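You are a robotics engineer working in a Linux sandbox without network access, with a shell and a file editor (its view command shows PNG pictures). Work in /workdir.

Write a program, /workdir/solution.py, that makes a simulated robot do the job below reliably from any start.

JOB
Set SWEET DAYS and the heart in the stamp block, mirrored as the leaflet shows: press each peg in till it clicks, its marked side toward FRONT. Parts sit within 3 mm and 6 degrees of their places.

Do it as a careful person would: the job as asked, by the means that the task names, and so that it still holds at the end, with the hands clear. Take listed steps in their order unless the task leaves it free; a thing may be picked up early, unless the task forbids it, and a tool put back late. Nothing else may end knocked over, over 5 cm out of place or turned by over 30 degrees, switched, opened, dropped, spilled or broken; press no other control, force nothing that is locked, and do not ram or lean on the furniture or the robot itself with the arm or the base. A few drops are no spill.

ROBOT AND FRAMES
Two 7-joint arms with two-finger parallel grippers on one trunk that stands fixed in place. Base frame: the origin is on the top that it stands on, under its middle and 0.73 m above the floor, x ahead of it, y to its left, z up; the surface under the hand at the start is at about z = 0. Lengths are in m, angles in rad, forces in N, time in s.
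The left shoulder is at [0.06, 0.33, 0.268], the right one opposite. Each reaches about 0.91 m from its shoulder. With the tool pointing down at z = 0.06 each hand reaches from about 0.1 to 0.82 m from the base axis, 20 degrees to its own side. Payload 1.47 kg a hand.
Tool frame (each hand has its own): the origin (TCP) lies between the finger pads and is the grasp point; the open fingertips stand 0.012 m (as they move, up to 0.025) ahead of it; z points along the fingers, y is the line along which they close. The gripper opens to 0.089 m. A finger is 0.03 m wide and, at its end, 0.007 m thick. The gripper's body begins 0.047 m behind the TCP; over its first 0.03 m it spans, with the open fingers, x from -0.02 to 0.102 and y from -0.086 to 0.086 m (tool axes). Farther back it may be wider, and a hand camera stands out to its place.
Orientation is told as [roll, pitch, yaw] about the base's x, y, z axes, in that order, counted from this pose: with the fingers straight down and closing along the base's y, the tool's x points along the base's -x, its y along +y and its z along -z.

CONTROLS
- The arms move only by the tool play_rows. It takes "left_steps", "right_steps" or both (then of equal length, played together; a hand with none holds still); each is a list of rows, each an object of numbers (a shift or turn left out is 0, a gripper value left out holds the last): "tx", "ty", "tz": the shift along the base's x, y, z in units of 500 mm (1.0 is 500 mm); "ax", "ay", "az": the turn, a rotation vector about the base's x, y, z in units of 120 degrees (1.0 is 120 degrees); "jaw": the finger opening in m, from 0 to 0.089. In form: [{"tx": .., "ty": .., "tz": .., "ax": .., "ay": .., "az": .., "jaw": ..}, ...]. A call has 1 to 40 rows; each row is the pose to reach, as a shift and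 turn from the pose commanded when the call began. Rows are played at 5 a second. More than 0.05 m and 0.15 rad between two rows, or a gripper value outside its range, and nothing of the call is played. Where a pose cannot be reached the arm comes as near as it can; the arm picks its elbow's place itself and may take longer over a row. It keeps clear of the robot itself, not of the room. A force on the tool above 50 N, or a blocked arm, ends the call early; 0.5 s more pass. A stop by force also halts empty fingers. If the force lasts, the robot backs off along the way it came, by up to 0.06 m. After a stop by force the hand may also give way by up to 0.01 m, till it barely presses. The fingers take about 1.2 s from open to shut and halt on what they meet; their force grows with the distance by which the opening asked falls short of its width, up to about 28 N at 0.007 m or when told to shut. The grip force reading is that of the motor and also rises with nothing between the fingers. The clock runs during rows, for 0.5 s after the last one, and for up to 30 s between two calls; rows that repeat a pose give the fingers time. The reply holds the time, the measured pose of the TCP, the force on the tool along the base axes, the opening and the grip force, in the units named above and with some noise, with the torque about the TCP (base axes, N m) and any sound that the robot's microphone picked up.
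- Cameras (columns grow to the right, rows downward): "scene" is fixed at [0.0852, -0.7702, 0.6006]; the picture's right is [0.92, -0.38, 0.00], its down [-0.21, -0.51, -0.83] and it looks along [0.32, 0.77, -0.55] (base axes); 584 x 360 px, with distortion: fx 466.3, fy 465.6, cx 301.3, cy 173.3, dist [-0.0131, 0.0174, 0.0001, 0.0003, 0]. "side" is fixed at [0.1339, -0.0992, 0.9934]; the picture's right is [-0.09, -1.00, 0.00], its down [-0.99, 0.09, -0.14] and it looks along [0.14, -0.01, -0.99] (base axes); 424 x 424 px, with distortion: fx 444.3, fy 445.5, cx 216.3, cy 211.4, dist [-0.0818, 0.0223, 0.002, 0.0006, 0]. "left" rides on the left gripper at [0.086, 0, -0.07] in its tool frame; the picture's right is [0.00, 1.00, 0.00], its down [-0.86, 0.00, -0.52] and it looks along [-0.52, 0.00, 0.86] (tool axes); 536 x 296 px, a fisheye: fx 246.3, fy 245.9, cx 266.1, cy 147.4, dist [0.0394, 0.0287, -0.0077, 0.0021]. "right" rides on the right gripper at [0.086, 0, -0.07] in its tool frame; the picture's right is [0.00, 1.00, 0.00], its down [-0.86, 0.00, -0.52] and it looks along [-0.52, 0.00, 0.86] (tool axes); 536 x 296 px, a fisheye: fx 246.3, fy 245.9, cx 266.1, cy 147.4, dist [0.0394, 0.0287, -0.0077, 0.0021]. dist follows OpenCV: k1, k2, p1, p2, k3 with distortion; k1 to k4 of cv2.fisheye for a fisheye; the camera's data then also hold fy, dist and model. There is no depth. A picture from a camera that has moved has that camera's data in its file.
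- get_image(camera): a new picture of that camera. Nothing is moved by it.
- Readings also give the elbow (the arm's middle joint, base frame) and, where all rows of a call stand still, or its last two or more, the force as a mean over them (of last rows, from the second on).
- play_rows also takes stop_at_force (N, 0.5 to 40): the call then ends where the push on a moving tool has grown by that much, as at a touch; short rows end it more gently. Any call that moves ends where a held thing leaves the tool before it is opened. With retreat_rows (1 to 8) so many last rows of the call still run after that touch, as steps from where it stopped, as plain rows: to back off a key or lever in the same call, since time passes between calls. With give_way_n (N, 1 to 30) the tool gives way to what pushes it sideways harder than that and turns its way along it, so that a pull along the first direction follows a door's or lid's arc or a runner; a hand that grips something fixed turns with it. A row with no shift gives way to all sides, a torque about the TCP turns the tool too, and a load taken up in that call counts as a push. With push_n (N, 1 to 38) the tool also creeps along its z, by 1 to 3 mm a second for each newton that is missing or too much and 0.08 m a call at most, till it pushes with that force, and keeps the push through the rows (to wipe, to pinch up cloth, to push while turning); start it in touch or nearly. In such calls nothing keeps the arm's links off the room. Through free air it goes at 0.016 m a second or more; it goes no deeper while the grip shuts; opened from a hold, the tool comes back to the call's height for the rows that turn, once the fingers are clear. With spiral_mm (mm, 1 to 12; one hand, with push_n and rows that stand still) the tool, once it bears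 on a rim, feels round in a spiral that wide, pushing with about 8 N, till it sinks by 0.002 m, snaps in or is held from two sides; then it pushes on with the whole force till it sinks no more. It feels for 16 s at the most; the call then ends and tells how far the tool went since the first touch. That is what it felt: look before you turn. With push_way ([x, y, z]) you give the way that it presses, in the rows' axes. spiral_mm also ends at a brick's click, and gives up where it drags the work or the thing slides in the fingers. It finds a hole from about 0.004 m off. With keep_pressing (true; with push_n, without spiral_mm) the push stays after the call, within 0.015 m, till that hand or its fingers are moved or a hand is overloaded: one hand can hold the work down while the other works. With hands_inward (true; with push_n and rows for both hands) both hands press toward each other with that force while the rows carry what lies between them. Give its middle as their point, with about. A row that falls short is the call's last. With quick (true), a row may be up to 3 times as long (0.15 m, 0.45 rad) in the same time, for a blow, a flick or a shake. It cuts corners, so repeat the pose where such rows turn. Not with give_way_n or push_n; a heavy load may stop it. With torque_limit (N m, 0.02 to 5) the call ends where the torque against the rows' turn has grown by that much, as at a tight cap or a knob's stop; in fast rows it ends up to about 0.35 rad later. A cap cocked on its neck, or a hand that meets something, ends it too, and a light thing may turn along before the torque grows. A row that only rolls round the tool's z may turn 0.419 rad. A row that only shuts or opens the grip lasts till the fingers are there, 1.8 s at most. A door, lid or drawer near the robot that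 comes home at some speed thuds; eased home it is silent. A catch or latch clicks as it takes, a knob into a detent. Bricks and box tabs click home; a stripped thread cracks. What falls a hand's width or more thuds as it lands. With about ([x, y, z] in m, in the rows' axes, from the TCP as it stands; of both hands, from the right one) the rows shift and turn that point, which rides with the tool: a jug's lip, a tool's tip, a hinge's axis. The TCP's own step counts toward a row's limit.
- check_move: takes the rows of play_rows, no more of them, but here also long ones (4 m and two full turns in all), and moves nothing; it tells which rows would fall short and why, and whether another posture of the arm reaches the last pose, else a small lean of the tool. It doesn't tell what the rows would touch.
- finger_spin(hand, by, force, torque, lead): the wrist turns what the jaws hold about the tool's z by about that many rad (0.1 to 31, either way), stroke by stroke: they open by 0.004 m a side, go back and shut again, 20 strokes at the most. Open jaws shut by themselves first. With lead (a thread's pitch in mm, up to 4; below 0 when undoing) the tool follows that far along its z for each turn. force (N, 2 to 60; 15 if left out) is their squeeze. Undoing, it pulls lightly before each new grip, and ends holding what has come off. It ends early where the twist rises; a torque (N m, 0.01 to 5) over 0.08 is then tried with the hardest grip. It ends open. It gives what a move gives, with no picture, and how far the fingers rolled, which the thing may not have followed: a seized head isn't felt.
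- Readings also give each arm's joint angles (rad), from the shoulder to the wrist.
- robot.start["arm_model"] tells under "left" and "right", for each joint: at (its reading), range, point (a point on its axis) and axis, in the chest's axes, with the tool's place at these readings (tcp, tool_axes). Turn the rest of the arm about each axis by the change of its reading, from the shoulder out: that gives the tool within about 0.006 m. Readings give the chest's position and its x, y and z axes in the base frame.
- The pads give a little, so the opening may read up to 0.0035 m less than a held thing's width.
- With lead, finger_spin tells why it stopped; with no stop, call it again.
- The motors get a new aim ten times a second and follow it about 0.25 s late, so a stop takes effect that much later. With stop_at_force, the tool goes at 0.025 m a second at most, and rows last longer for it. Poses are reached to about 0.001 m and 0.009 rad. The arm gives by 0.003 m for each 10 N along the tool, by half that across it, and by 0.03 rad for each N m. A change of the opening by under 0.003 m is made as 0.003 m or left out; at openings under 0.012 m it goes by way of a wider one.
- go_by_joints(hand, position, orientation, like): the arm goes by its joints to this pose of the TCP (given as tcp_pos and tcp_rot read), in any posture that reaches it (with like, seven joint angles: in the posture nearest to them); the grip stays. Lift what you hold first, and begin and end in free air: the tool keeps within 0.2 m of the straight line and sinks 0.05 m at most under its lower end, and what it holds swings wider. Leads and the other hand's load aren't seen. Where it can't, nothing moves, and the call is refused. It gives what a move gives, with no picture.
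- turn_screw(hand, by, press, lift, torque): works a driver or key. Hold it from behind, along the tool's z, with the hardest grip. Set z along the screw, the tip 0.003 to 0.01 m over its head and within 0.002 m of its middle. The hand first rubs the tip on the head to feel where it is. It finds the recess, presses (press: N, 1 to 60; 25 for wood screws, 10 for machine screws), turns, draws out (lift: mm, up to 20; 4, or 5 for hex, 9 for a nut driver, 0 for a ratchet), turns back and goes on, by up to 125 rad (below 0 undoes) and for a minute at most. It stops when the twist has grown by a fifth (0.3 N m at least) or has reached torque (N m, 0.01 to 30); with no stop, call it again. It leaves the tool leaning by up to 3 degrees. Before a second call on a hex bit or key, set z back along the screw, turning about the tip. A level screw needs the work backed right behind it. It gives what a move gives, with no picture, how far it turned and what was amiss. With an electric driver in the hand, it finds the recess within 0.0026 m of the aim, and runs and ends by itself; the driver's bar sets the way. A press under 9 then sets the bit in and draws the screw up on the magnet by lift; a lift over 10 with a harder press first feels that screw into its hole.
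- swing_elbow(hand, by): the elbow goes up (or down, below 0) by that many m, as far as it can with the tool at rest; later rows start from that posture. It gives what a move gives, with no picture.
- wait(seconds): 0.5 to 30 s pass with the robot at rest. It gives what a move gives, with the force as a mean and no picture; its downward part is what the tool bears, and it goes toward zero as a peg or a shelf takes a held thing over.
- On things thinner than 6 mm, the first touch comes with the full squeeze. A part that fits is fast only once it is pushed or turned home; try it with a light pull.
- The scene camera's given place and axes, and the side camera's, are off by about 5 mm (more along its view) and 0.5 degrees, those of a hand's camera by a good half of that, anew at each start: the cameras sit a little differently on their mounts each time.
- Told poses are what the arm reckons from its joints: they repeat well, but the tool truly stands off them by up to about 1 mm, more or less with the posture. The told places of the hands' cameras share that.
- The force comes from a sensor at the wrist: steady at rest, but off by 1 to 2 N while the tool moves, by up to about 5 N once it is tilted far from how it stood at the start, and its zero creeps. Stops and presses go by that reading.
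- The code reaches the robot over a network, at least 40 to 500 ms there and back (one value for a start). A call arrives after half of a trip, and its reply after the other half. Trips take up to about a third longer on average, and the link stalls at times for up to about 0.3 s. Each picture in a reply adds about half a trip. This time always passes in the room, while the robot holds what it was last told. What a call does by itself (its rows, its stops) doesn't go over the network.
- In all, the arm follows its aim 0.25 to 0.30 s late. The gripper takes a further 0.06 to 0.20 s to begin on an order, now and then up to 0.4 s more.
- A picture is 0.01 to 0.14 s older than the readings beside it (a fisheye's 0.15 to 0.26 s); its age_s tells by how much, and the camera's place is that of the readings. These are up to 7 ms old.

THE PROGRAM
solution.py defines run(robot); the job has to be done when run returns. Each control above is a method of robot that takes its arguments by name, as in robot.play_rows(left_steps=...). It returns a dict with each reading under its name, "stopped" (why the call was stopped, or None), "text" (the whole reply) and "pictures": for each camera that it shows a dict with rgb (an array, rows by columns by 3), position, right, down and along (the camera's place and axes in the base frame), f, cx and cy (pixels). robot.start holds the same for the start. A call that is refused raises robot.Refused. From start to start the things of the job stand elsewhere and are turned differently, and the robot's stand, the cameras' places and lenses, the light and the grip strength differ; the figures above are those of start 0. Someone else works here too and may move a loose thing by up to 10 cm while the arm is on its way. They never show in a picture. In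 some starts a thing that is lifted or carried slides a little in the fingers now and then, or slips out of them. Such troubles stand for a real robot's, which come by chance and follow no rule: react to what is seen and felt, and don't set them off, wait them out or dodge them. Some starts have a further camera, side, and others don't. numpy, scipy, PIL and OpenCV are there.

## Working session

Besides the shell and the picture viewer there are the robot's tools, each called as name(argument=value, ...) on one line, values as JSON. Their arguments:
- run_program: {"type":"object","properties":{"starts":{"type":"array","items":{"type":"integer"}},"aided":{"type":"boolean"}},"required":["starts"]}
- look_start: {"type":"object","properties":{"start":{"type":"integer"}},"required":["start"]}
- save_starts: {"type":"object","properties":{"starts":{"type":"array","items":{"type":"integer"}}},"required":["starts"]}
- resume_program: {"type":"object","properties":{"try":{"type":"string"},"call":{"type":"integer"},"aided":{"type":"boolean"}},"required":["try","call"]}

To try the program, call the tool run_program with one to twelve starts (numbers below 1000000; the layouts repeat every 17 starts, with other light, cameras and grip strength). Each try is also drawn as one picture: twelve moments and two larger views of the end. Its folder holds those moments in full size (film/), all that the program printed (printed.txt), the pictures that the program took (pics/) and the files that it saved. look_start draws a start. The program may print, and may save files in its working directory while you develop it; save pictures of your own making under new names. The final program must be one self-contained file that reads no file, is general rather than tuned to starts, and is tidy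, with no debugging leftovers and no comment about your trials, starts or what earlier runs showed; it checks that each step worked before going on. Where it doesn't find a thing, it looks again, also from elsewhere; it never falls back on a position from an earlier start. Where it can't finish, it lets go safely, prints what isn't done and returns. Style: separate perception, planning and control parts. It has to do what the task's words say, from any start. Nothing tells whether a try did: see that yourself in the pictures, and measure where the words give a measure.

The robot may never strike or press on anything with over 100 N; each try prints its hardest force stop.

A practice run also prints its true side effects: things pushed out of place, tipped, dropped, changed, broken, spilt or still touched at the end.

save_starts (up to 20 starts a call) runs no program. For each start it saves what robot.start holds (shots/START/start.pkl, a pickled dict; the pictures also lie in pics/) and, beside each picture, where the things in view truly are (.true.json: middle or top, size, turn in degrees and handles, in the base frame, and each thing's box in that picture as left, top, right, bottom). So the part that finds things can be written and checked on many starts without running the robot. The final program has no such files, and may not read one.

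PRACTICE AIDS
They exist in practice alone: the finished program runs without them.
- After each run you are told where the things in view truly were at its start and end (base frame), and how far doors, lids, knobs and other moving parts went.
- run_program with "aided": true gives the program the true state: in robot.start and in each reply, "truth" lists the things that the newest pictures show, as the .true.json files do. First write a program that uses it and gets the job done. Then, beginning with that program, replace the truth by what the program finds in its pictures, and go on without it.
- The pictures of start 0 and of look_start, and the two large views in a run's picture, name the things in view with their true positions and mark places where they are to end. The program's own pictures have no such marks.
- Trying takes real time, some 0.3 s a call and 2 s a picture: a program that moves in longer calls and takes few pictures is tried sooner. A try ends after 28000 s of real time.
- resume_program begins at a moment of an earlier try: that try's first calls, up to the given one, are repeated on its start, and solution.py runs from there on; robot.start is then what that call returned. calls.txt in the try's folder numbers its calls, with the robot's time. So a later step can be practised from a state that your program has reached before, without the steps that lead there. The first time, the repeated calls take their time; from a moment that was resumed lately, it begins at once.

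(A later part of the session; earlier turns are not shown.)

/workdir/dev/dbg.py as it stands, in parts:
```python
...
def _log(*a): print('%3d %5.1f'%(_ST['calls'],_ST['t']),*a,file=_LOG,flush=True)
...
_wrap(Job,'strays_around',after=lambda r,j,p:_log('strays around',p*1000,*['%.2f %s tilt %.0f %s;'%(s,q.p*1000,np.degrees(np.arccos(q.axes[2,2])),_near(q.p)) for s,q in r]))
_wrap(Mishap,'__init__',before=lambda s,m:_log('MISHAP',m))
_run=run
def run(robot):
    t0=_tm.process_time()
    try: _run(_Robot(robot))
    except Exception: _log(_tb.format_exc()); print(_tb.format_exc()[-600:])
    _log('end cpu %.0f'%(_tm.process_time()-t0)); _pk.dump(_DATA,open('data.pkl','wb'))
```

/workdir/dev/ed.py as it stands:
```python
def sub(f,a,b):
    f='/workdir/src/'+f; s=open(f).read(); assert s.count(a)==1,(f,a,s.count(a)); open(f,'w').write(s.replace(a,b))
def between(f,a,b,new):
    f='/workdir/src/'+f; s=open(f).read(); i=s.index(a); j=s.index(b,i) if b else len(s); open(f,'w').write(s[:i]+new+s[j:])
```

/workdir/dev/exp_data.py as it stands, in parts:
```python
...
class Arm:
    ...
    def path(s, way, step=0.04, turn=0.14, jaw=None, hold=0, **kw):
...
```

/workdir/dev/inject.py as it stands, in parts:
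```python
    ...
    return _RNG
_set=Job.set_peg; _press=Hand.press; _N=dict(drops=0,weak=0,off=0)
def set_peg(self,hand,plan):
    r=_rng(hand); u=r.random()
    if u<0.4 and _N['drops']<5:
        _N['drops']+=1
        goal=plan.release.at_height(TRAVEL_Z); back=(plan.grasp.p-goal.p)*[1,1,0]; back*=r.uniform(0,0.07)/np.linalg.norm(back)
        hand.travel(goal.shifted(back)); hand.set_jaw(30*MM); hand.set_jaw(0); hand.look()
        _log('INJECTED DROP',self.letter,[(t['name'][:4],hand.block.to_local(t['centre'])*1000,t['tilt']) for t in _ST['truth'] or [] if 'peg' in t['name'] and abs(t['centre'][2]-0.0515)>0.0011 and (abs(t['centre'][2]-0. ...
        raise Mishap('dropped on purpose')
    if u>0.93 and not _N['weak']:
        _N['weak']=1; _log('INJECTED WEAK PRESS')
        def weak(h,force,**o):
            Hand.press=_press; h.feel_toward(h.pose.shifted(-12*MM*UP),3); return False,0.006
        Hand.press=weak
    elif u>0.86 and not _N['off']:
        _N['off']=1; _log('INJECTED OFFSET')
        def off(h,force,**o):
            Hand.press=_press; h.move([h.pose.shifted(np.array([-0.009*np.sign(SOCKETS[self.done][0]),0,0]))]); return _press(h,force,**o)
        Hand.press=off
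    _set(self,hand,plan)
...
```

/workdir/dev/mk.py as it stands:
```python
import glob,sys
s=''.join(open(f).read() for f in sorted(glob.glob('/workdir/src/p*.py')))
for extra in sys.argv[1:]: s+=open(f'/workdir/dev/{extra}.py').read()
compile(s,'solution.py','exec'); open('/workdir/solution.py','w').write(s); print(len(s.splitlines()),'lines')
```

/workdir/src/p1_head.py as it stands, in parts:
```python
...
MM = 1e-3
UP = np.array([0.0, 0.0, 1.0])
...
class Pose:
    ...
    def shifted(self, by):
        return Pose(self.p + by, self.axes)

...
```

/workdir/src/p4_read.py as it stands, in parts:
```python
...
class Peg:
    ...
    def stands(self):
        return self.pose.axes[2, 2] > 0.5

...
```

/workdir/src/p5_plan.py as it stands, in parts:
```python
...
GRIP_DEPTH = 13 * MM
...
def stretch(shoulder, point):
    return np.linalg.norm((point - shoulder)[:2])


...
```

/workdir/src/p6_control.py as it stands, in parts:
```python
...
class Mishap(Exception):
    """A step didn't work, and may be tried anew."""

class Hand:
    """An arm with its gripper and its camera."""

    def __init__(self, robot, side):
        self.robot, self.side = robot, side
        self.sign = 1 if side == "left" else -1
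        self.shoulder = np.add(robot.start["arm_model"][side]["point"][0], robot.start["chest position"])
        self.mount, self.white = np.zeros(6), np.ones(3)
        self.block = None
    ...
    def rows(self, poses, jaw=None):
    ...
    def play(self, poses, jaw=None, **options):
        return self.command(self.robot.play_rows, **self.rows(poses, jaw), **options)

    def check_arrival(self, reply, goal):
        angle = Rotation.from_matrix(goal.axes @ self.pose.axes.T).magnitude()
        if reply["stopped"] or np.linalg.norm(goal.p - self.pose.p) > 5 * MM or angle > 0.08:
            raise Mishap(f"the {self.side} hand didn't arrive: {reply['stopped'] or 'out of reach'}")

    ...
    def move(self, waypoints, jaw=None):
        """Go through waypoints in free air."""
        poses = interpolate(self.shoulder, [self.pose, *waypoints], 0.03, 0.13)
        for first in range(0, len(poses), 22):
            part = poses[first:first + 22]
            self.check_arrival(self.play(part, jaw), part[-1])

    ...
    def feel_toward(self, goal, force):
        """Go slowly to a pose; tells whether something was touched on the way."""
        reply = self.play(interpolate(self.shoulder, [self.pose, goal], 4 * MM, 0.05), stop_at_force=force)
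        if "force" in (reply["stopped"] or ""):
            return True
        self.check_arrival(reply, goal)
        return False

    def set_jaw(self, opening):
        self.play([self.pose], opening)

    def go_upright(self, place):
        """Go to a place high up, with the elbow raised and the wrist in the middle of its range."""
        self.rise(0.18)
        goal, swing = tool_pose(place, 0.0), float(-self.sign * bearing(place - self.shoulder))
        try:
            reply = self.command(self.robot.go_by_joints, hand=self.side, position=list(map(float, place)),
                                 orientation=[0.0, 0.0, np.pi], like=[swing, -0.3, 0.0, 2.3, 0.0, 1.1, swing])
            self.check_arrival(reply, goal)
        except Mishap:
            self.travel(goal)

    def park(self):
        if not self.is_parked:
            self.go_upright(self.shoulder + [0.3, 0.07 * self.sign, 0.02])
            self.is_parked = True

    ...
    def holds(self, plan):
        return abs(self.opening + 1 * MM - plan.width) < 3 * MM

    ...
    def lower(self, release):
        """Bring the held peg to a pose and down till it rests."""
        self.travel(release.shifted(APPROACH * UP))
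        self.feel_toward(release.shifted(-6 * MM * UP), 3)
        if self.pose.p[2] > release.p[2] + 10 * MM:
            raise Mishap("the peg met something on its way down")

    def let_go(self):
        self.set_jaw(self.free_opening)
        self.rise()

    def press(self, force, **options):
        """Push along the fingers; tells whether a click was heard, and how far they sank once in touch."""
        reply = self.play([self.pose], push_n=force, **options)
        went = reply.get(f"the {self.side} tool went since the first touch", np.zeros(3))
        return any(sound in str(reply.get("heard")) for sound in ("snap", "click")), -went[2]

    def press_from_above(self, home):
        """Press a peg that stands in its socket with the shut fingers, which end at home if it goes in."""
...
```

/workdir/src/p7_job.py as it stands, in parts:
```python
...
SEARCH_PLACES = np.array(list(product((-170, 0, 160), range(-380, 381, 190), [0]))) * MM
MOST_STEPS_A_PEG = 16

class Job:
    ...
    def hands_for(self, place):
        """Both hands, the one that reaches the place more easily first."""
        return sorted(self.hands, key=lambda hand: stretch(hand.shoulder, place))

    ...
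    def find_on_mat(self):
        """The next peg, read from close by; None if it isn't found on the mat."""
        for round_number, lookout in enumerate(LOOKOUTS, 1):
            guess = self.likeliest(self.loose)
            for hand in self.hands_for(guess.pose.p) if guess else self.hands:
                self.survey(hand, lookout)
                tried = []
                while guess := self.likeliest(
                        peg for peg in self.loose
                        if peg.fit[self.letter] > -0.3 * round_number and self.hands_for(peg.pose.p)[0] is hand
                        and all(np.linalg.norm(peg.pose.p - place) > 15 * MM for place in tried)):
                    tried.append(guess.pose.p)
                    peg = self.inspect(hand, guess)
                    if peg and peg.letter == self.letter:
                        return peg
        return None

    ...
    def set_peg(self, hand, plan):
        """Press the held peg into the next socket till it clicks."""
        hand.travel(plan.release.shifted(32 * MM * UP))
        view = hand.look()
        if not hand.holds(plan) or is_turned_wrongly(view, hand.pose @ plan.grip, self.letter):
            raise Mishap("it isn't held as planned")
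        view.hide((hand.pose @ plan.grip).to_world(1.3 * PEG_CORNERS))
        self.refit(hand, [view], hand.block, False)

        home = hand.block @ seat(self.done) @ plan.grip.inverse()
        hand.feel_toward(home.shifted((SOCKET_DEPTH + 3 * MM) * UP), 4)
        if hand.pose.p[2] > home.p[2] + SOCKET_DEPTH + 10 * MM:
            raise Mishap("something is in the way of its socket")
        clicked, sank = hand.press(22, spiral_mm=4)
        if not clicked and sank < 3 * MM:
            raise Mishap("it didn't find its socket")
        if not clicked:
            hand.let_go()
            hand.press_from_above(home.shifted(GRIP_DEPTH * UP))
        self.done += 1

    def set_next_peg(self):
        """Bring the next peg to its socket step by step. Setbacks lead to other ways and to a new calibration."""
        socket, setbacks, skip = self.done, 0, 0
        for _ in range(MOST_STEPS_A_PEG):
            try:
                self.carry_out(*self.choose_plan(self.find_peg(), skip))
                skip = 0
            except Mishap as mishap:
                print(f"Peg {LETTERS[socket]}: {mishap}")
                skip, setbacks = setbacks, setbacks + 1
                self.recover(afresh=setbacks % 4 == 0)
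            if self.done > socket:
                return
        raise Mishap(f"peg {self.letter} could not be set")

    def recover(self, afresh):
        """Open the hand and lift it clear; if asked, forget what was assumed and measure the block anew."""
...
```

run_program(starts=[51,56,58,63], aided=true)

```text
start 51: the program ran to its end; ended at 798 s after 509 calls; force stops 0; side effects: none; picture: runs/012_start51/film.png
truly, at the start (base frame, m): pink letter peg middle [0.38, 0.13, 0.032], turned 0.0 degrees; teal letter peg middle [0.25, -0.24, 0.032], turned -90.0 degrees; yellow letter peg middle [0.25, 0.04, 0.032], turned -90.0 degrees; yellow letter peg middle [0.369, -0.319, 0.027], turned -92.0 degrees; purple letter peg middle [0.25, -0.33, 0.032], turned -180.0 degrees; blue letter peg middle [0.315, 0.085, 0.032], turned -90.0 degrees; orange letter peg middle [0.38, -0.24, 0.032], turned -75.0 degrees; green letter peg middle [0.25, 0.13, 0.032], turned -110.0 degrees; pink letter peg middle [0.38, 0.04, 0.032], turned -90.0 degrees; red heart peg middle [0.315, -0.285, 0.032], turned -90.0 degrees; stamp block middle [0.31, -0.1, 0.033], turned -90.0 degrees; grey project board middle [0.33, -0.1, 0.014], turned -90.0 degrees; stamp leaflet middle [0.615, -0.1, 0.133], turned -90.0 degrees; wooden heart middle [0.449, -0.56, 0.009], turned -75.0 degrees; teal t-shirt middle [0.288, -0.6, 0.033], its own corners (two of the hem, then the upper outer ends) [[0.209, -0.547, 0.002], [0.385, -0.526, 0.005], [0.355, -0.595, 0.001], [0.267, -0.603, 0.001]], the middle of its top edge [0.353, -0.617, 0.002], 18% lying open
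truly, at the end (base frame, m): pink letter peg middle [0.429, -0.063, 0.027], turned -115.0 degrees; teal letter peg middle [0.334, -0.123, 0.051], turned -90.0 degrees; yellow letter peg middle [0.338, -0.086, 0.056], turned -22.0 degrees; yellow letter peg middle [0.413, -0.403, 0.032], turned 178.0 degrees; purple letter peg middle [0.25, -0.33, 0.032], turned -180.0 degrees; blue letter peg middle [0.315, 0.085, 0.032], turned -90.0 degrees; orange letter peg middle [0.38, -0.24, 0.032], turned -75.0 degrees; green letter peg middle [0.25, 0.13, 0.032], turned -110.0 degrees; pink letter peg middle [0.333, -0.146, 0.051], turned -91.0 degrees; red heart peg middle [0.315, -0.285, 0.032], turned -90.0 degrees; teal t-shirt middle [0.288, -0.6, 0.033], its own corners (two of the hem, then the upper outer ends) [[0.209, -0.547, 0.002], [0.385, -0.526, 0.005], [0.355, -0.595, 0.001], [0.267, -0.603, 0.001]], the middle of its top edge [0.353, -0.617, 0.002], 18% lying open; wooden heart middle [0.449, -0.56, 0.009], turned -75.0 degrees; stamp block middle [0.309, -0.1, 0.033], turned -90.0 degrees; grey project board middle [0.33, -0.1, 0.014], turned -90.0 degrees; stamp leaflet middle [0.615, -0.1, 0.133], turned -90.0 degrees
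Peg S: dropped on purpose
Peg E: dropped on purpose
Peg E: dropped on purpose
Peg E: the left hand didn't arrive: stopped in row 6 (left hand): the held thing left the tool; the commanded pose is now the measured one
Peg E: the left hand didn't arrive: out of reach
Peg E: dropped on purpose
Peg E: it didn't find its socket
Peg E: dropped on purpose
Not done: peg E could not be set. Still to set: E E T D A Y S heart

start 56: the program ran to its end; ended at 1251 s after 697 calls; force stops 0; side effects: none; picture: runs/012_start56/film.png
truly, at the start (base frame, m): pink letter peg middle [0.43, 0.33, 0.032], turned 0.0 degrees; teal letter peg middle [0.296, -0.05, 0.027], turned -88.0 degrees; yellow letter peg middle [0.3, 0.24, 0.032], turned -90.0 degrees; yellow letter peg middle [0.43, -0.13, 0.032], turned 90.0 degrees; purple letter peg middle [0.3, -0.13, 0.032], turned 180.0 degrees; blue letter peg middle [0.365, 0.285, 0.032], turned -90.0 degrees; orange letter peg middle [0.43, -0.04, 0.032], turned -75.0 degrees; green letter peg middle [0.3, 0.33, 0.032], turned -110.0 degrees; pink letter peg middle [0.41, 0.232, 0.027], turned -163.0 degrees; red heart peg middle [0.359, -0.067, 0.027], turned -96.0 degrees; stamp leaflet middle [0.657, 0.091, 0.133], turned -89.0 degrees; stamp block middle [0.36, 0.1, 0.033], turned -90.0 degrees; grey project board middle [0.38, 0.1, 0.014], turned -90.0 degrees
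truly, at the end (base frame, m): pink letter peg middle [0.385, 0.054, 0.051], turned -90.0 degrees; teal letter peg middle [0.385, 0.077, 0.052], turned -90.0 degrees; yellow letter peg middle [0.385, 0.123, 0.051], turned -90.0 degrees; yellow letter peg middle [0.384, 0.1, 0.051], turned -90.0 degrees; purple letter peg middle [0.385, 0.146, 0.052], turned -90.0 degrees; blue letter peg middle [0.337, 0.054, 0.051], turned -90.0 degrees; orange letter peg middle [0.337, 0.077, 0.052], turned -90.0 degrees; green letter peg middle [0.337, 0.1, 0.051], turned -90.0 degrees; pink letter peg middle [0.337, 0.123, 0.051], turned -90.0 degrees; red heart peg middle [0.337, 0.146, 0.051], turned -90.0 degrees; teal t-shirt middle [0.338, -0.4, 0.033], its own corners (two of the hem, then the upper outer ends) [[0.259, -0.347, 0.002], [0.434, -0.327, 0.005], [0.405, -0.395, 0.001], [0.316, -0.403, 0.001]], the middle of its top edge [0.402, -0.417, 0.002], 18% lying open; wooden heart middle [0.499, -0.36, 0.009], turned -75.0 degrees; stamp block middle [0.361, 0.1, 0.033], turned -90.0 degrees; grey project board middle [0.38, 0.1, 0.014], turned -90.0 degrees
Peg E: dropped on purpose
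Peg A: dropped on purpose
Peg A: dropped on purpose
Peg A: dropped on purpose
Peg Y: it didn't click
Peg Y: dropped on purpose

start 58: the program ran to its end; ended at 781 s after 493 calls; force stops 0; side effects: none; picture: runs/012_start58/film.png
truly, at the start (base frame, m): pink letter peg middle [0.446, 0.226, 0.027], turned -41.0 degrees; teal letter peg middle [0.3, -0.14, 0.032], turned -90.0 degrees; yellow letter peg middle [0.31, 0.154, 0.027], turned -17.0 degrees; yellow letter peg middle [0.447, -0.217, 0.027], turned 91.0 degrees; purple letter peg middle [0.3, -0.23, 0.032], turned -180.0 degrees; blue letter peg middle [0.365, 0.185, 0.032], turned -90.0 degrees; orange letter peg middle [0.43, -0.14, 0.032], turned -75.0 degrees; green letter peg middle [0.3, 0.23, 0.032], turned -110.0 degrees; pink letter peg middle [0.43, 0.14, 0.032], turned -90.0 degrees; red heart peg middle [0.365, -0.185, 0.032], turned -90.0 degrees; stamp block middle [0.36, 0.0, 0.033], turned -90.0 degrees; grey project board middle [0.38, 0.0, 0.014], turned -90.0 degrees; stamp leaflet middle [0.657, -0.021, 0.133], turned -89.0 degrees
truly, at the end (base frame, m): pink letter peg middle [0.335, 0.022, 0.051], turned -91.0 degrees; teal letter peg middle [0.383, -0.024, 0.051], turned -90.0 degrees; yellow letter peg middle [0.383, 0.022, 0.051], turned -90.0 degrees; yellow letter peg middle [0.383, -0.001, 0.054], turned -88.0 degrees; purple letter peg middle [0.383, 0.045, 0.051], turned -91.0 degrees; blue letter peg middle [0.335, -0.047, 0.051], turned -90.0 degrees; orange letter peg middle [0.335, -0.024, 0.051], turned -90.0 degrees; green letter peg middle [0.335, -0.001, 0.051], turned -90.0 degrees; pink letter peg middle [0.383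, -0.047, 0.051], turned -90.0 degrees; red heart peg middle [0.335, 0.045, 0.051], turned -90.0 degrees; teal t-shirt middle [0.338, -0.5, 0.033], its own corners (two of the hem, then the upper outer ends) [[0.259, -0.447, 0.002], [0.434, -0.427, 0.005], [0.405, -0.495, 0.001], [0.316, -0.503, 0.001]], the middle of its top edge [0.402, -0.517, 0.002], 18% lying open; wooden heart middle [0.499, -0.46, 0.009], turned -75.0 degrees; window handle middle [0.094, 0.729, 0.377], turned to 0.0 degrees (shut 0.0, open 90.0)
truly, parts that move: window handle turns from 0 (shut) to 90 (open) degrees: 0 at the start, 0 to 0 on the way, 0 at the end
Peg E: it didn't click
Peg E: the peg met something on its way down
Peg E: the peg met something on its way down
Peg T: dropped on purpose

start 63: the program ran to its end; ended at 1087 s after 673 calls; force stops 0; side effects: none; picture: runs/012_start63/film.png
truly, at the start (base frame, m): pink letter peg middle [0.43, 0.23, 0.032], turned 0.0 degrees; teal letter peg middle [0.3, -0.14, 0.032], turned -90.0 degrees; yellow letter peg middle [0.319, 0.157, 0.027], turned 129.0 degrees; yellow letter peg middle [0.43, -0.23, 0.032], turned 90.0 degrees; purple letter peg middle [0.3, -0.23, 0.032], turned -180.0 degrees; blue letter peg middle [0.365, 0.185, 0.032], turned -90.0 degrees; orange letter peg middle [0.43, -0.14, 0.032], turned -75.0 degrees; green letter peg middle [0.3, 0.23, 0.032], turned -110.0 degrees; pink letter peg middle [0.426, 0.147, 0.027], turned -21.0 degrees; red heart peg middle [0.365, -0.203, 0.027], turned 160.0 degrees; stamp block middle [0.36, 0.0, 0.033], turned -90.0 degrees; grey project board middle [0.38, 0.0, 0.014], turned -90.0 degrees; stamp leaflet middle [0.666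, 0.019, 0.133], turned -91.0 degrees
truly, at the end (base frame, m): pink letter peg middle [0.382, -0.046, 0.054], turned -91.0 degrees; teal letter peg middle [0.383, -0.024, 0.057], turned -89.0 degrees; yellow letter peg middle [0.425, 0.247, 0.032], turned -99.0 degrees; yellow letter peg middle [0.38, 0.0, 0.055], turned -91.0 degrees; purple letter peg middle [0.3, -0.23, 0.032], turned 180.0 degrees; blue letter peg middle [0.365, 0.206, 0.027], turned 93.0 degrees; orange letter peg middle [0.43, -0.14, 0.032], turned -75.0 degrees; green letter peg middle [0.298, 0.229, 0.032], turned -110.0 degrees; pink letter peg middle [0.426, 0.147, 0.027], turned -21.0 degrees; red heart peg middle [0.365, -0.203, 0.027], turned 160.0 degrees; teal t-shirt middle [0.338, -0.5, 0.033], its own corners (two of the hem, then the upper outer ends) [[0.259, -0.447, 0.002], [0.434, -0.427, 0.005], [0.405, -0.495, 0.001], [0.316, -0.503, 0.001]], the middle of its top edge [0.402, -0.517, 0.002], 18% lying open; wooden heart middle [0.499, -0.46, 0.009], turned -75.0 degrees
Peg E: it didn't click
Peg E: the left hand didn't arrive: out of reach
Peg E: the fingers didn't close on the peg
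Peg E: the fingers didn't close on the peg
Peg E: the fingers didn't close on the peg
Peg E: the fingers met something on their way down
Peg E: dropped on purpose
Peg E: the fingers met something on their way down
Not done: peg E could not be set. Still to set: E E T D A Y S heart
```

```bash
cd /workdir; F() { sed -e 's/ elb \[[^]]*\] q \[[^]]*\]//' -e 's/  */ /g' | cut -c1-210; }; grep -n -A14 "WEAK" runs/012_start58/log.txt | F; grep -n -A22 "WEAK" runs/012_start58/log.txt | tail -8| F; echo; grep -A11 WEAK runs/012_start56/log.txt | F; echo; grep -A16 WEAK runs/012_start63/log.txt | F
```

```text
34:140 222.7 INJECTED WEAK PRESS
35-143 226.8 held [384. 23.1 83.9] | true yell d[ 0. -1.1 0.1] yaw -91.0 tilt 0
36-143 226.8 block [359.3 0.2 47. ] -0.08 agree 1.00
37-145 230.0 play_rows left [383.6 28.3 85.6] F [ 0.4 0.2 -0.6] w17.9 the force on the tool changed by as much as 
38-150 235.2 play_rows left [384.1 28.1 97.4] F [0.3 0.3 0.1] w0.0 the force on the tool changed by as much as 
39-151 236.1 play_rows left [384.6 28.3 95. ] F [-0.7 1.6 5.6] w0.0 
40-153 237.8 play_rows left [383.5 28. 94.7] F [-0.6 0.3 0. ] w0.0 the force on the tool changed by as much as 
41-153 237.8 MISHAP it didn't click
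42-164 252.9 strays around [359.3 0.2 47. ] 0.36 [386.3 22.9 54.9] tilt 7 | true yell d[-0.3 -0.9 2.1] yaw -91.0 tilt 9;
43-174 270.0 strays around [386.3 22.9 54.9] 0.35 [385. 23. 55.2] tilt 8 | true yell d[ 1. -1. 1.8] yaw -91.0 tilt 9;
44-175 270.0 TAKE left E grasp [385. 23. 80.7] h-91 t0 tw-48 release [400.5 137.1 58.4] h-70 t-0 tw-40
45-180 282.0 play_rows left [401.1 138. 88.3] F [ 0.2 1.7 -1.5] w17.9 the force on the tool changed by as much as 
46-180 282.0 MISHAP the peg met something on its way down
47-182 285.5 play_rows left [384.3 22.4 93.4] F [-0.1 0.1 -2.6] w17.9 the force on the tool changed by as much as 
48-182 285.5 MISHAP the peg met something on its way down
49-193 300.1 strays around [359.3 0.2 47. ] 0.33 [383.2 22.4 62.1] tilt 32 | true yell d[-0.2 -0.4 0.9] yaw -87.0 tilt 29;
50-203 317.1 strays around [383.2 22.4 62.1] 0.34 [383.3 22.4 62. ] tilt 32 | true yell d[-0.3 -0.4 1. ] yaw -87.0 tilt 29;
51-204 317.1 TAKE left E grasp [383.3 22.4 87.5] h-90 t0 tw-47 release [400.5 137.1 60.5] h-70 t-0 tw-40
52-209 329.1 play_rows left [400.1 137.3 87.3] F [ 0. 1. -1.4] w17.9 the force on the tool changed by as much as 
53-209 329.1 MISHAP the peg met something on its way down
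54-211 333.7 play_rows left [383.8 23. 88.5] F [-0.7 0.9 -2.4] w17.9 the force on the tool changed by as much as 
55-222 348.2 strays around [359.3 0.2 47. ] 0.32 [383.2 22.6 62.7] tilt 33 | true yell d[-0.2 -0.6 0.3] yaw -87.0 tilt 29;
56-232 365.1 strays around [383.2 22.6 62.7] 0.32 [382.9 22.5 61.5] tilt 31 | true yell d[ 0.1 -0.5 1.5] yaw -87.0 tilt 29;

470 844.7 INJECTED WEAK PRESS
473 849.0 held [335. 99.5 84.2] | true gree d[ 1. -0.5 0.8] yaw -90.0 tilt 0
473 849.0 block [360. 100.6 47. ] 0.14 agree 1.00
475 852.8 play_rows left [336.2 105.9 85.4] F [-0.9 1.1 0.8] w18.0 the force on the tool changed by as much as 
480 859.4 play_rows left [336. 105.8 97. ] F [-0.3 0.7 1. ] w0.0 the force on the tool changed by as much as 
481 860.4 play_rows left [337.1 105.5 94.4] F [-1.7 3. 7.4] w0.0 
483 862.5 play_rows left [335.2 105.6 94.5] F [0.1 0. 0.8] w0.0 the force on the tool changed by as much as 
483 862.5 MISHAP it didn't click
494 879.3 strays around [360. 100.6 47. ] 0.51 [342.6 109.3 57.2] tilt 86 | true gree d[ 1.4 -0.3 -1.2] yaw -86.0 tilt 90;
504 898.8 strays around [342.6 109.3 57.2] 0.55 [342.5 109.1 56.9] tilt 92 | true gree d[ 1.5 -0.1 -0.9] yaw -86.0 tilt 90;
505 898.8 TAKE left Y grasp [342.5 109.1 78.5] h-87 t-0 tw-49 release [337.6 237.6 49.3] h-58 t-0 tw-40
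507 907.9 play_rows left [342.9 109.8 80.3] F [-0.7 0.2 0.6] w40.8 the force on the tool changed by as much as 

 83 140.7 INJECTED WEAK PRESS
 87 148.8 held [384.7 0.2 83.7] | true yell d[0.3 0.8 0.3] yaw -90.0 tilt 0
 87 148.8 block [360.3 1. 47. ] 0.24 agree 0.98
 89 152.1 play_rows right [383.6 5.4 85.7] F [-2.5 -2.6 4.5] w17.9 the force on the tool changed by as much as 
 94 158.5 play_rows right [384.8 6.2 97.3] F [0. 0.1 1. ] w0.0 the force on the tool changed by as much as 
 95 159.4 play_rows right [386. 6.4 95.1] F [-0.2 -0.8 6. ] w0.0 
 97 161.4 play_rows right [383.7 5.9 94.2] F [-0.1 0. 0.1] w0.0 the force on the tool changed by as much as 
 97 161.4 MISHAP it didn't click
108 179.1 strays around [360. -0.3 47. ] 0.37 [383.8 0.9 55.7] tilt 6 | true yell d[-1.8 0.1 1.3] yaw -90.0 tilt 4;
113 187.1 survey left 7 ['E', 'E', 'S', 'Y', 'D', 'heart', 'T']
122 203.0 strays around [383.8 0.9 55.7] 0.29 [382.9 0.9 56. ] tilt 5 | true yell d[-0.9 0.1 1. ] yaw -90.0 tilt 4; 0.18 [ 430.6 -140.1 32. ] tilt 7 | true oran d[-0.6 0.1 0. ] yaw -75.0 tilt 0;
123 203.0 TAKE left E grasp [382.9 0.9 81.5] h-90 t0 tw-44 release [421.5 220.9 57.9] h-57 t-0 tw-40
127 216.8 MISHAP the left hand didn't arrive: out of reach
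128 219.6 MISHAP the left hand didn't arrive: out of reach
135 228.2 survey right 7 ['S', 'heart', 'T', 'A', 'E', 'Y', 'D']
144 241.8 strays around [360. -0.3 47. ] 0.47 [380.9 0.3 56.2] tilt 45 | true yell d[-1.9 -0.3 -0.2] yaw -90.0 tilt 46;
149 249.6 survey left 7 ['E', 'E', 'S', 'D', 'Y', 'heart', 'T']
```

```bash
cd /workdir; F() { sed -e 's/  */ /g' | cut -c1-230; }; grep -B4 -A2 "out of reach" runs/012_start51/log.txt | F; echo; grep  -A3 "INJECTED [DO]" runs/012_start5[168]/log.txt -h | sed -e 's/ elb \[[^]]*\] q \[[^]]*\]//' -e 's/array//g' | grep -v "purpose\|^--\|survey" | F; sed -n '/^123/,/^128/p' runs/012_start63/log.txt | F; grep -n "^12[5-8]" runs/012_start63/calls.txt | cut -c1-200
```

```text
291 462.9 survey right 7 ['E', 'T', 'A', 'heart', 'Y', 'D', 'S']
294 466.2 inspect right E -> E lies [ 370.6 -298.4 27. ] yaw -54 | true yell d[ 0.4 -0.6 -0. ] yaw -144.0 tilt 90
299 472.2 survey left 8 ['A', 'E', 'Y', 'D', 'E', 'heart', 'T', 'S']
300 476.2 play_rows left [ 368.6 -288.2 118.4] F [ 0. -0.5 1.1] w44.8 elb [19.8 10.2 40.1] q [ 1. 0.9 0.3 1. -0.2 1.3 -0.5] OUT OF REACH
300 476.2 MISHAP the left hand didn't arrive: out of reach
301 477.2 play_rows left [ 368.6 -288.8 118.9] F [ 0.4 -0.7 0.8] w44.8 elb [19.7 10.1 40. ] q [ 1. 0.9 0.2 1. -0.2 1.3 -0.4] OUT OF REACH
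301 477.2 MISHAP the left hand didn't arrive: out of reach
302 478.1 play_rows left [ 368.7 -288.8 119.2] F [ 0.3 -0.6 0.9] w44.8 elb [19.7 10.1 40. ] q [ 1. 0.9 0.2 1. -0.2 1.3 -0.4] OUT OF REACH
302 478.1 MISHAP the left hand didn't arrive: out of reach
303 478.9 play_rows left [ 368.7 -288.8 119.1] F [ 0.3 -0.6 0.8] w44.8 elb [19.7 10.1 40. ] q [ 1. 0.9 0.2 1. -0.2 1.3 -0.4] OUT OF REACH
303 478.9 MISHAP the left hand didn't arrive: out of reach
303 478.9 inspect left E -> None
304 478.9 check: left hand would fall short: row 1, 2, 3, 4, 5 (row 1: the arm would meet the other arm; short by 0.027 m and 0.646 rad; another posture of the arm rea
--
310 478.9 check: left hand would fall short: row 1, 2, 3, 4, 5 (row 1: the arm would meet the other arm; short by 0.019 m and 0.646 rad; another posture of the arm rea
311 478.9 check: left hand would fall short: row 1 (row 1: the arm would meet the other arm; short by 0.005 m and 0.646 rad; another posture of the arm reaches the las
312 478.9 check: left hand would fall short: row 1, 2, 3 (row 1: the arm would meet the other arm; short by 0.019 m and 0.646 rad; another posture of the arm reaches t
313 483.0 play_rows left [ 368.4 -288.2 128.4] F [ 0.2 -0.5 1.3] w44.8 elb [19.2 10. 40.3] q [ 1. 0.9 0.2 1. -0.2 1.3 -0.4] OUT OF REACH
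313 483.0 MISHAP the left hand didn't arrive: out of reach
314 484.3 play_rows left [ 369.1 -288.4 129.3] F [ 0.1 -0.6 1.3] w30.8 elb [19.3 9.9 40.1] q [ 1. 0.9 0.2 0.9 -0.2 1.3 -0.4] 
315 485.5 play_rows left [ 368.7 -287.7 145.6] F [ 0.2 -0.9 0.6] w30.8 elb [17. 9.1 40.6] q [ 1.2 0.9 -0.1 0.9 0.1 1.3 -0.5] OUT OF REACH
315 485.5 MISHAP the left hand didn't arrive: out of reach
316 486.6 play_rows left [ 367.8 -284.9 174.3] F [ 1.8 -3.4 -6.2] w30.8 elb [17.4 8.7 39.7] q [ 1.2 0.9 -0.1 0.8 0.1 1.5 -0.5] 
316 486.6 MISHAP the left hand didn't arrive: out of reach
317 487.5 play_rows left [ 368. -284.1 177. ] F [ 2. -3.5 -9.4] w30.8 elb [17.5 8.5 39.3] q [ 1.2 1. -0.1 0.7 0.1 1.5 -0.5] 
329 506.5 block [309.2 -99.6 47. ] -0.02 agree 0.91 [-0.2 -0.4 -4.2]

 51 78.5 INJECTED DROP S [('pink', ([21. , 22.8, 6. ]), 55)]
 66 98.8 strays around [310. -99.7 47. ] 0.45 [331.2 -77. 53.6] tilt 55 | true pink d[-0.2 0. -0.6] yaw -90.0 tilt 55; 0.38 [379.3 40.5 30.9] tilt 1 | true pink d[ 0.7 -0.5 1.1] yaw -90.0 tilt 0;
147 230.6 INJECTED DROP E []
162 251.1 strays around [309.6 -99.6 47. ] 0.58 [ 418.8 -110.7 28. ] tilt 93 | true yell d[ 1.2 0.7 -1. ] yaw 148.0 tilt 90;
195 307.3 INJECTED DROP E [('yell', ([ 33.2, -20.8, 31. ]), 12)]
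205 323.9 strays around [309.6 -99.6 47. ] 0.59 [ 419.7 -110.3 27.3] tilt 90 | true yell d[ 0.3 0.3 -0.3] yaw 74.0 tilt 90; 0.35 [ 441.5 -164.1 27.4] tilt 92 | true yell d[ 1.5 -0.9 -0.4] yaw -111.0 tilt 90;
384 584.7 INJECTED DROP E [('yell', ([37.7, 36.7, 9. ]), 90)]
399 605.1 strays around [309.2 -99.6 47. ] 0.54 [346.3 -61.9 56. ] tilt 89 | true yell d[ 0.7 -1.1 0. ] yaw 159.0 tilt 90;
443 679.6 INJECTED OFFSET
446 684.5 held [332.7 -99. 83.8] | true yell d[-0.7 -0. 0.2] yaw -90.0 tilt 0
446 684.5 block [308.5 -99.5 47. ] 0.15 agree 0.99
449 704.4 play_rows right [324. -93. 85.7] F [-3. -1.1 11.1] w18.0 [[0.0001, 0.0006, 0.0]] 
506 793.3 INJECTED DROP E [('yell', ([28.7, 13.7, 9. ]), 90)]
507 794.9 MISHAP peg E could not be set
509 798.4 end cpu 27
125 220.3 INJECTED DROP E []
135 236.8 strays around [359.2 99.7 47. ]
233 414.6 INJECTED DROP A []
248 440.7 strays around [359.2 99.6 47. ] 0.54 [366.6 -1.7 32.1] tilt 178 | true oran d[ 0.4 -0.3 -0.1] yaw 89.0 tilt 180;
298 537.7 INJECTED DROP A [('oran', ([-23. , -96.3, -20. ]), 90)]
313 563.3 strays around [359.2 99.6 47. ] 0.74 [336.5 3.7 27.7] tilt 92 | true oran d[-1.5 0.3 -0.7] yaw 69.0 tilt 90;
376 679.7 INJECTED DROP A [('oran', ([ -6.1, -90.2, -20. ]), 90)]
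391 705.3 strays around [359.2 99.6 47. ] 0.54 [351.4 11.4 28.8] tilt 86 | true oran d[ 0.6 -1.4 -1.8] yaw 60.0 tilt 90;
543 969.5 INJECTED DROP Y []
553 985.6 strays around [360. 100.6 47. ] 0.36 [388.3 199.2 26. ] tilt 90 | true gree d[-0.3 -0.2 1. ] yaw -130.0 tilt 90;
279 433.5 INJECTED DROP T [('yell', ([22. , -0.6, 6. ]), 6), ('purp', ([-31. , -6.6, 9. ]), 90)]
294 456.7 strays around [359.3 0.2 47. ] 0.60 [330.5 -7.6 56.3] tilt 87 | true purp d[-0.5 -0.4 -0.3] yaw -92.0 tilt 90;
123 203.0 TAKE left E grasp [382.9 0.9 81.5] h-90 t0 tw-44 release [421.5 220.9 57.9] h-57 t-0 tw-40
127 216.8 MISHAP the left hand didn't arrive: out of reach
128 219.6 MISHAP the left hand didn't arrive: out of reach
125:125 211.4 s play_rows
126:126 213.8 s play_rows
127:127 216.8 s play_rows
128:128 219.6 s play_rows
```

```bash
cd /workdir
python - <<'E'
import sys; sys.path.insert(0,'dev')
from ed import *
f='p6_control.py'
between(f,'    def press(',None,'''    def push(self, rows, force, **options):
        """Push along the fingers for some rows; tells whether a click was heard."""
        heard = str(self.play([self.pose] * rows, push_n=force, **options).get("heard"))
        return "snap" in heard or "click" in heard

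    def press_in(self, home):
        """Press the held peg into the socket under it till it clicks; the hand is at home then.

        A peg that is part way in would lift the block, so it is never pulled back. If there was no
        click, the shut fingers press on its top and then feel how high it stands."""
        if self.push(1, 22, spiral_mm=4):
            return
        on_top = home.shifted(GRIP_DEPTH * UP)
        self.let_go()
        self.set_jaw(0)
        self.feel_toward(on_top, 3)
        clicked = self.push(15, 32)
        self.move([on_top.shifted(12 * MM * UP)])
        if not clicked and not (self.feel_toward(on_top.shifted(-4 * MM * UP), 2) and self.pose.p[2] < on_top.p[2]):
            raise Mishap("it didn't click")
''')
sub(f,'''class Hand:''','''class Dropped(Mishap):
    """The peg has left the fingers."""


class Hand:''')
sub(f,'''    def check_arrival(''','''    def serves(self, place):
        """Whether the hand can work at a place without coming near the other, parked arm."""
        return self.sign * place[1] > -0.17

    def check_arrival(''')
f='p7_job.py'
sub(f,'''        """Both hands, the one that reaches the place more easily first."""
        return sorted(self.hands, key=lambda hand: stretch(hand.shoulder, place))''','''        """The hands that can work at a place, the nearer one first."""
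        return sorted((hand for hand in self.hands if hand.serves(place)),
                      key=lambda hand: stretch(hand.shoulder, place))''')
sub(f,'''            for hand in self.hands_for(guess.pose.p) if guess else self.hands:
''','''            nearer = self.hands_for(guess.pose.p)[0] if guess else None
            for hand in sorted(self.hands, key=lambda hand: hand is not nearer):
''')
sub(f,'''        clicked, sank = hand.press(22, spiral_mm=4)
        if not clicked and sank < 3 * MM:
            raise Mishap("it didn't find its socket")
        if not clicked:
            hand.let_go()
            hand.press_from_above(home.shifted(GRIP_DEPTH * UP))
''','''        hand.press_in(home)
''')
sub(f,'''        except Mishap:
            if hand.holds(plan):
                hand.lower(plan.grasp)
            else:
                self.last_place, self.may_be_on_block = hand.pose.p, True
            raise
''','''        except Mishap as mishap:
            if hand.holds(plan):
                hand.lower(plan.grasp)
                raise
            self.last_place, self.may_be_on_block = hand.pose.p, True
            raise Dropped(mishap) from mishap
''')
sub(f,'''                skip, setbacks = setbacks, setbacks + 1
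                self.recover(afresh=setbacks % 4 == 0)
''','''                skip = 0 if isinstance(mishap, Dropped) else setbacks
                setbacks += 1
                self.recover(afresh=setbacks % 4 == 0)
''')
sub(f,'MOST_STEPS_A_PEG = 16','MOST_STEPS_A_PEG = 24')
s=open('dev/inject.py').read()
s=s.replace("_press=Hand.press","_press=Hand.push").replace("Hand.press=","Hand.push=").replace("def weak(h,force,**o)","def weak(h,n,force,**o)").replace("def off(h,force,**o)","def off(h,n,force,**o)").replace("_press(h,force,**o)","_press(h,n,force,**o)").replace("return False,0.006","return False")
s=s.replace("u<0.4 and _N['drops']<5","u<0.45 and _N['drops']<5 and _N.get('last')!=self.done").replace("_N['drops']+=1","_N['drops']+=1; _N['last']=self.done").replace("u>0.93","u>0.85").replace("u>0.86","u>0.75")
s=s.replace("    elif u>0.75","""    elif u>0.85 and not _N.get('deaf'):
        _N['deaf']=1; _log('INJECTED DEAF')
        def deaf(h,n,force,**o):
            _press(h,n,force,**o)
            if n>1: Hand.push=_press
            return False
        Hand.push=deaf
    elif u>0.75""")
open('dev/inject.py','w').write(s)
s=open('dev/dbg.py').read()
s=s.replace("_log('MISHAP',m))","_log('MISHAP' if isinstance(m,str) else 'DROPPED',m if isinstance(m,str) else ''))")
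s=s.replace("    _log('end cpu","""    _log('end cpu""")
open('dev/dbg.py','w').write(s)
E
python dev/mk.py dbg inject
```

```text
1455 lines
```

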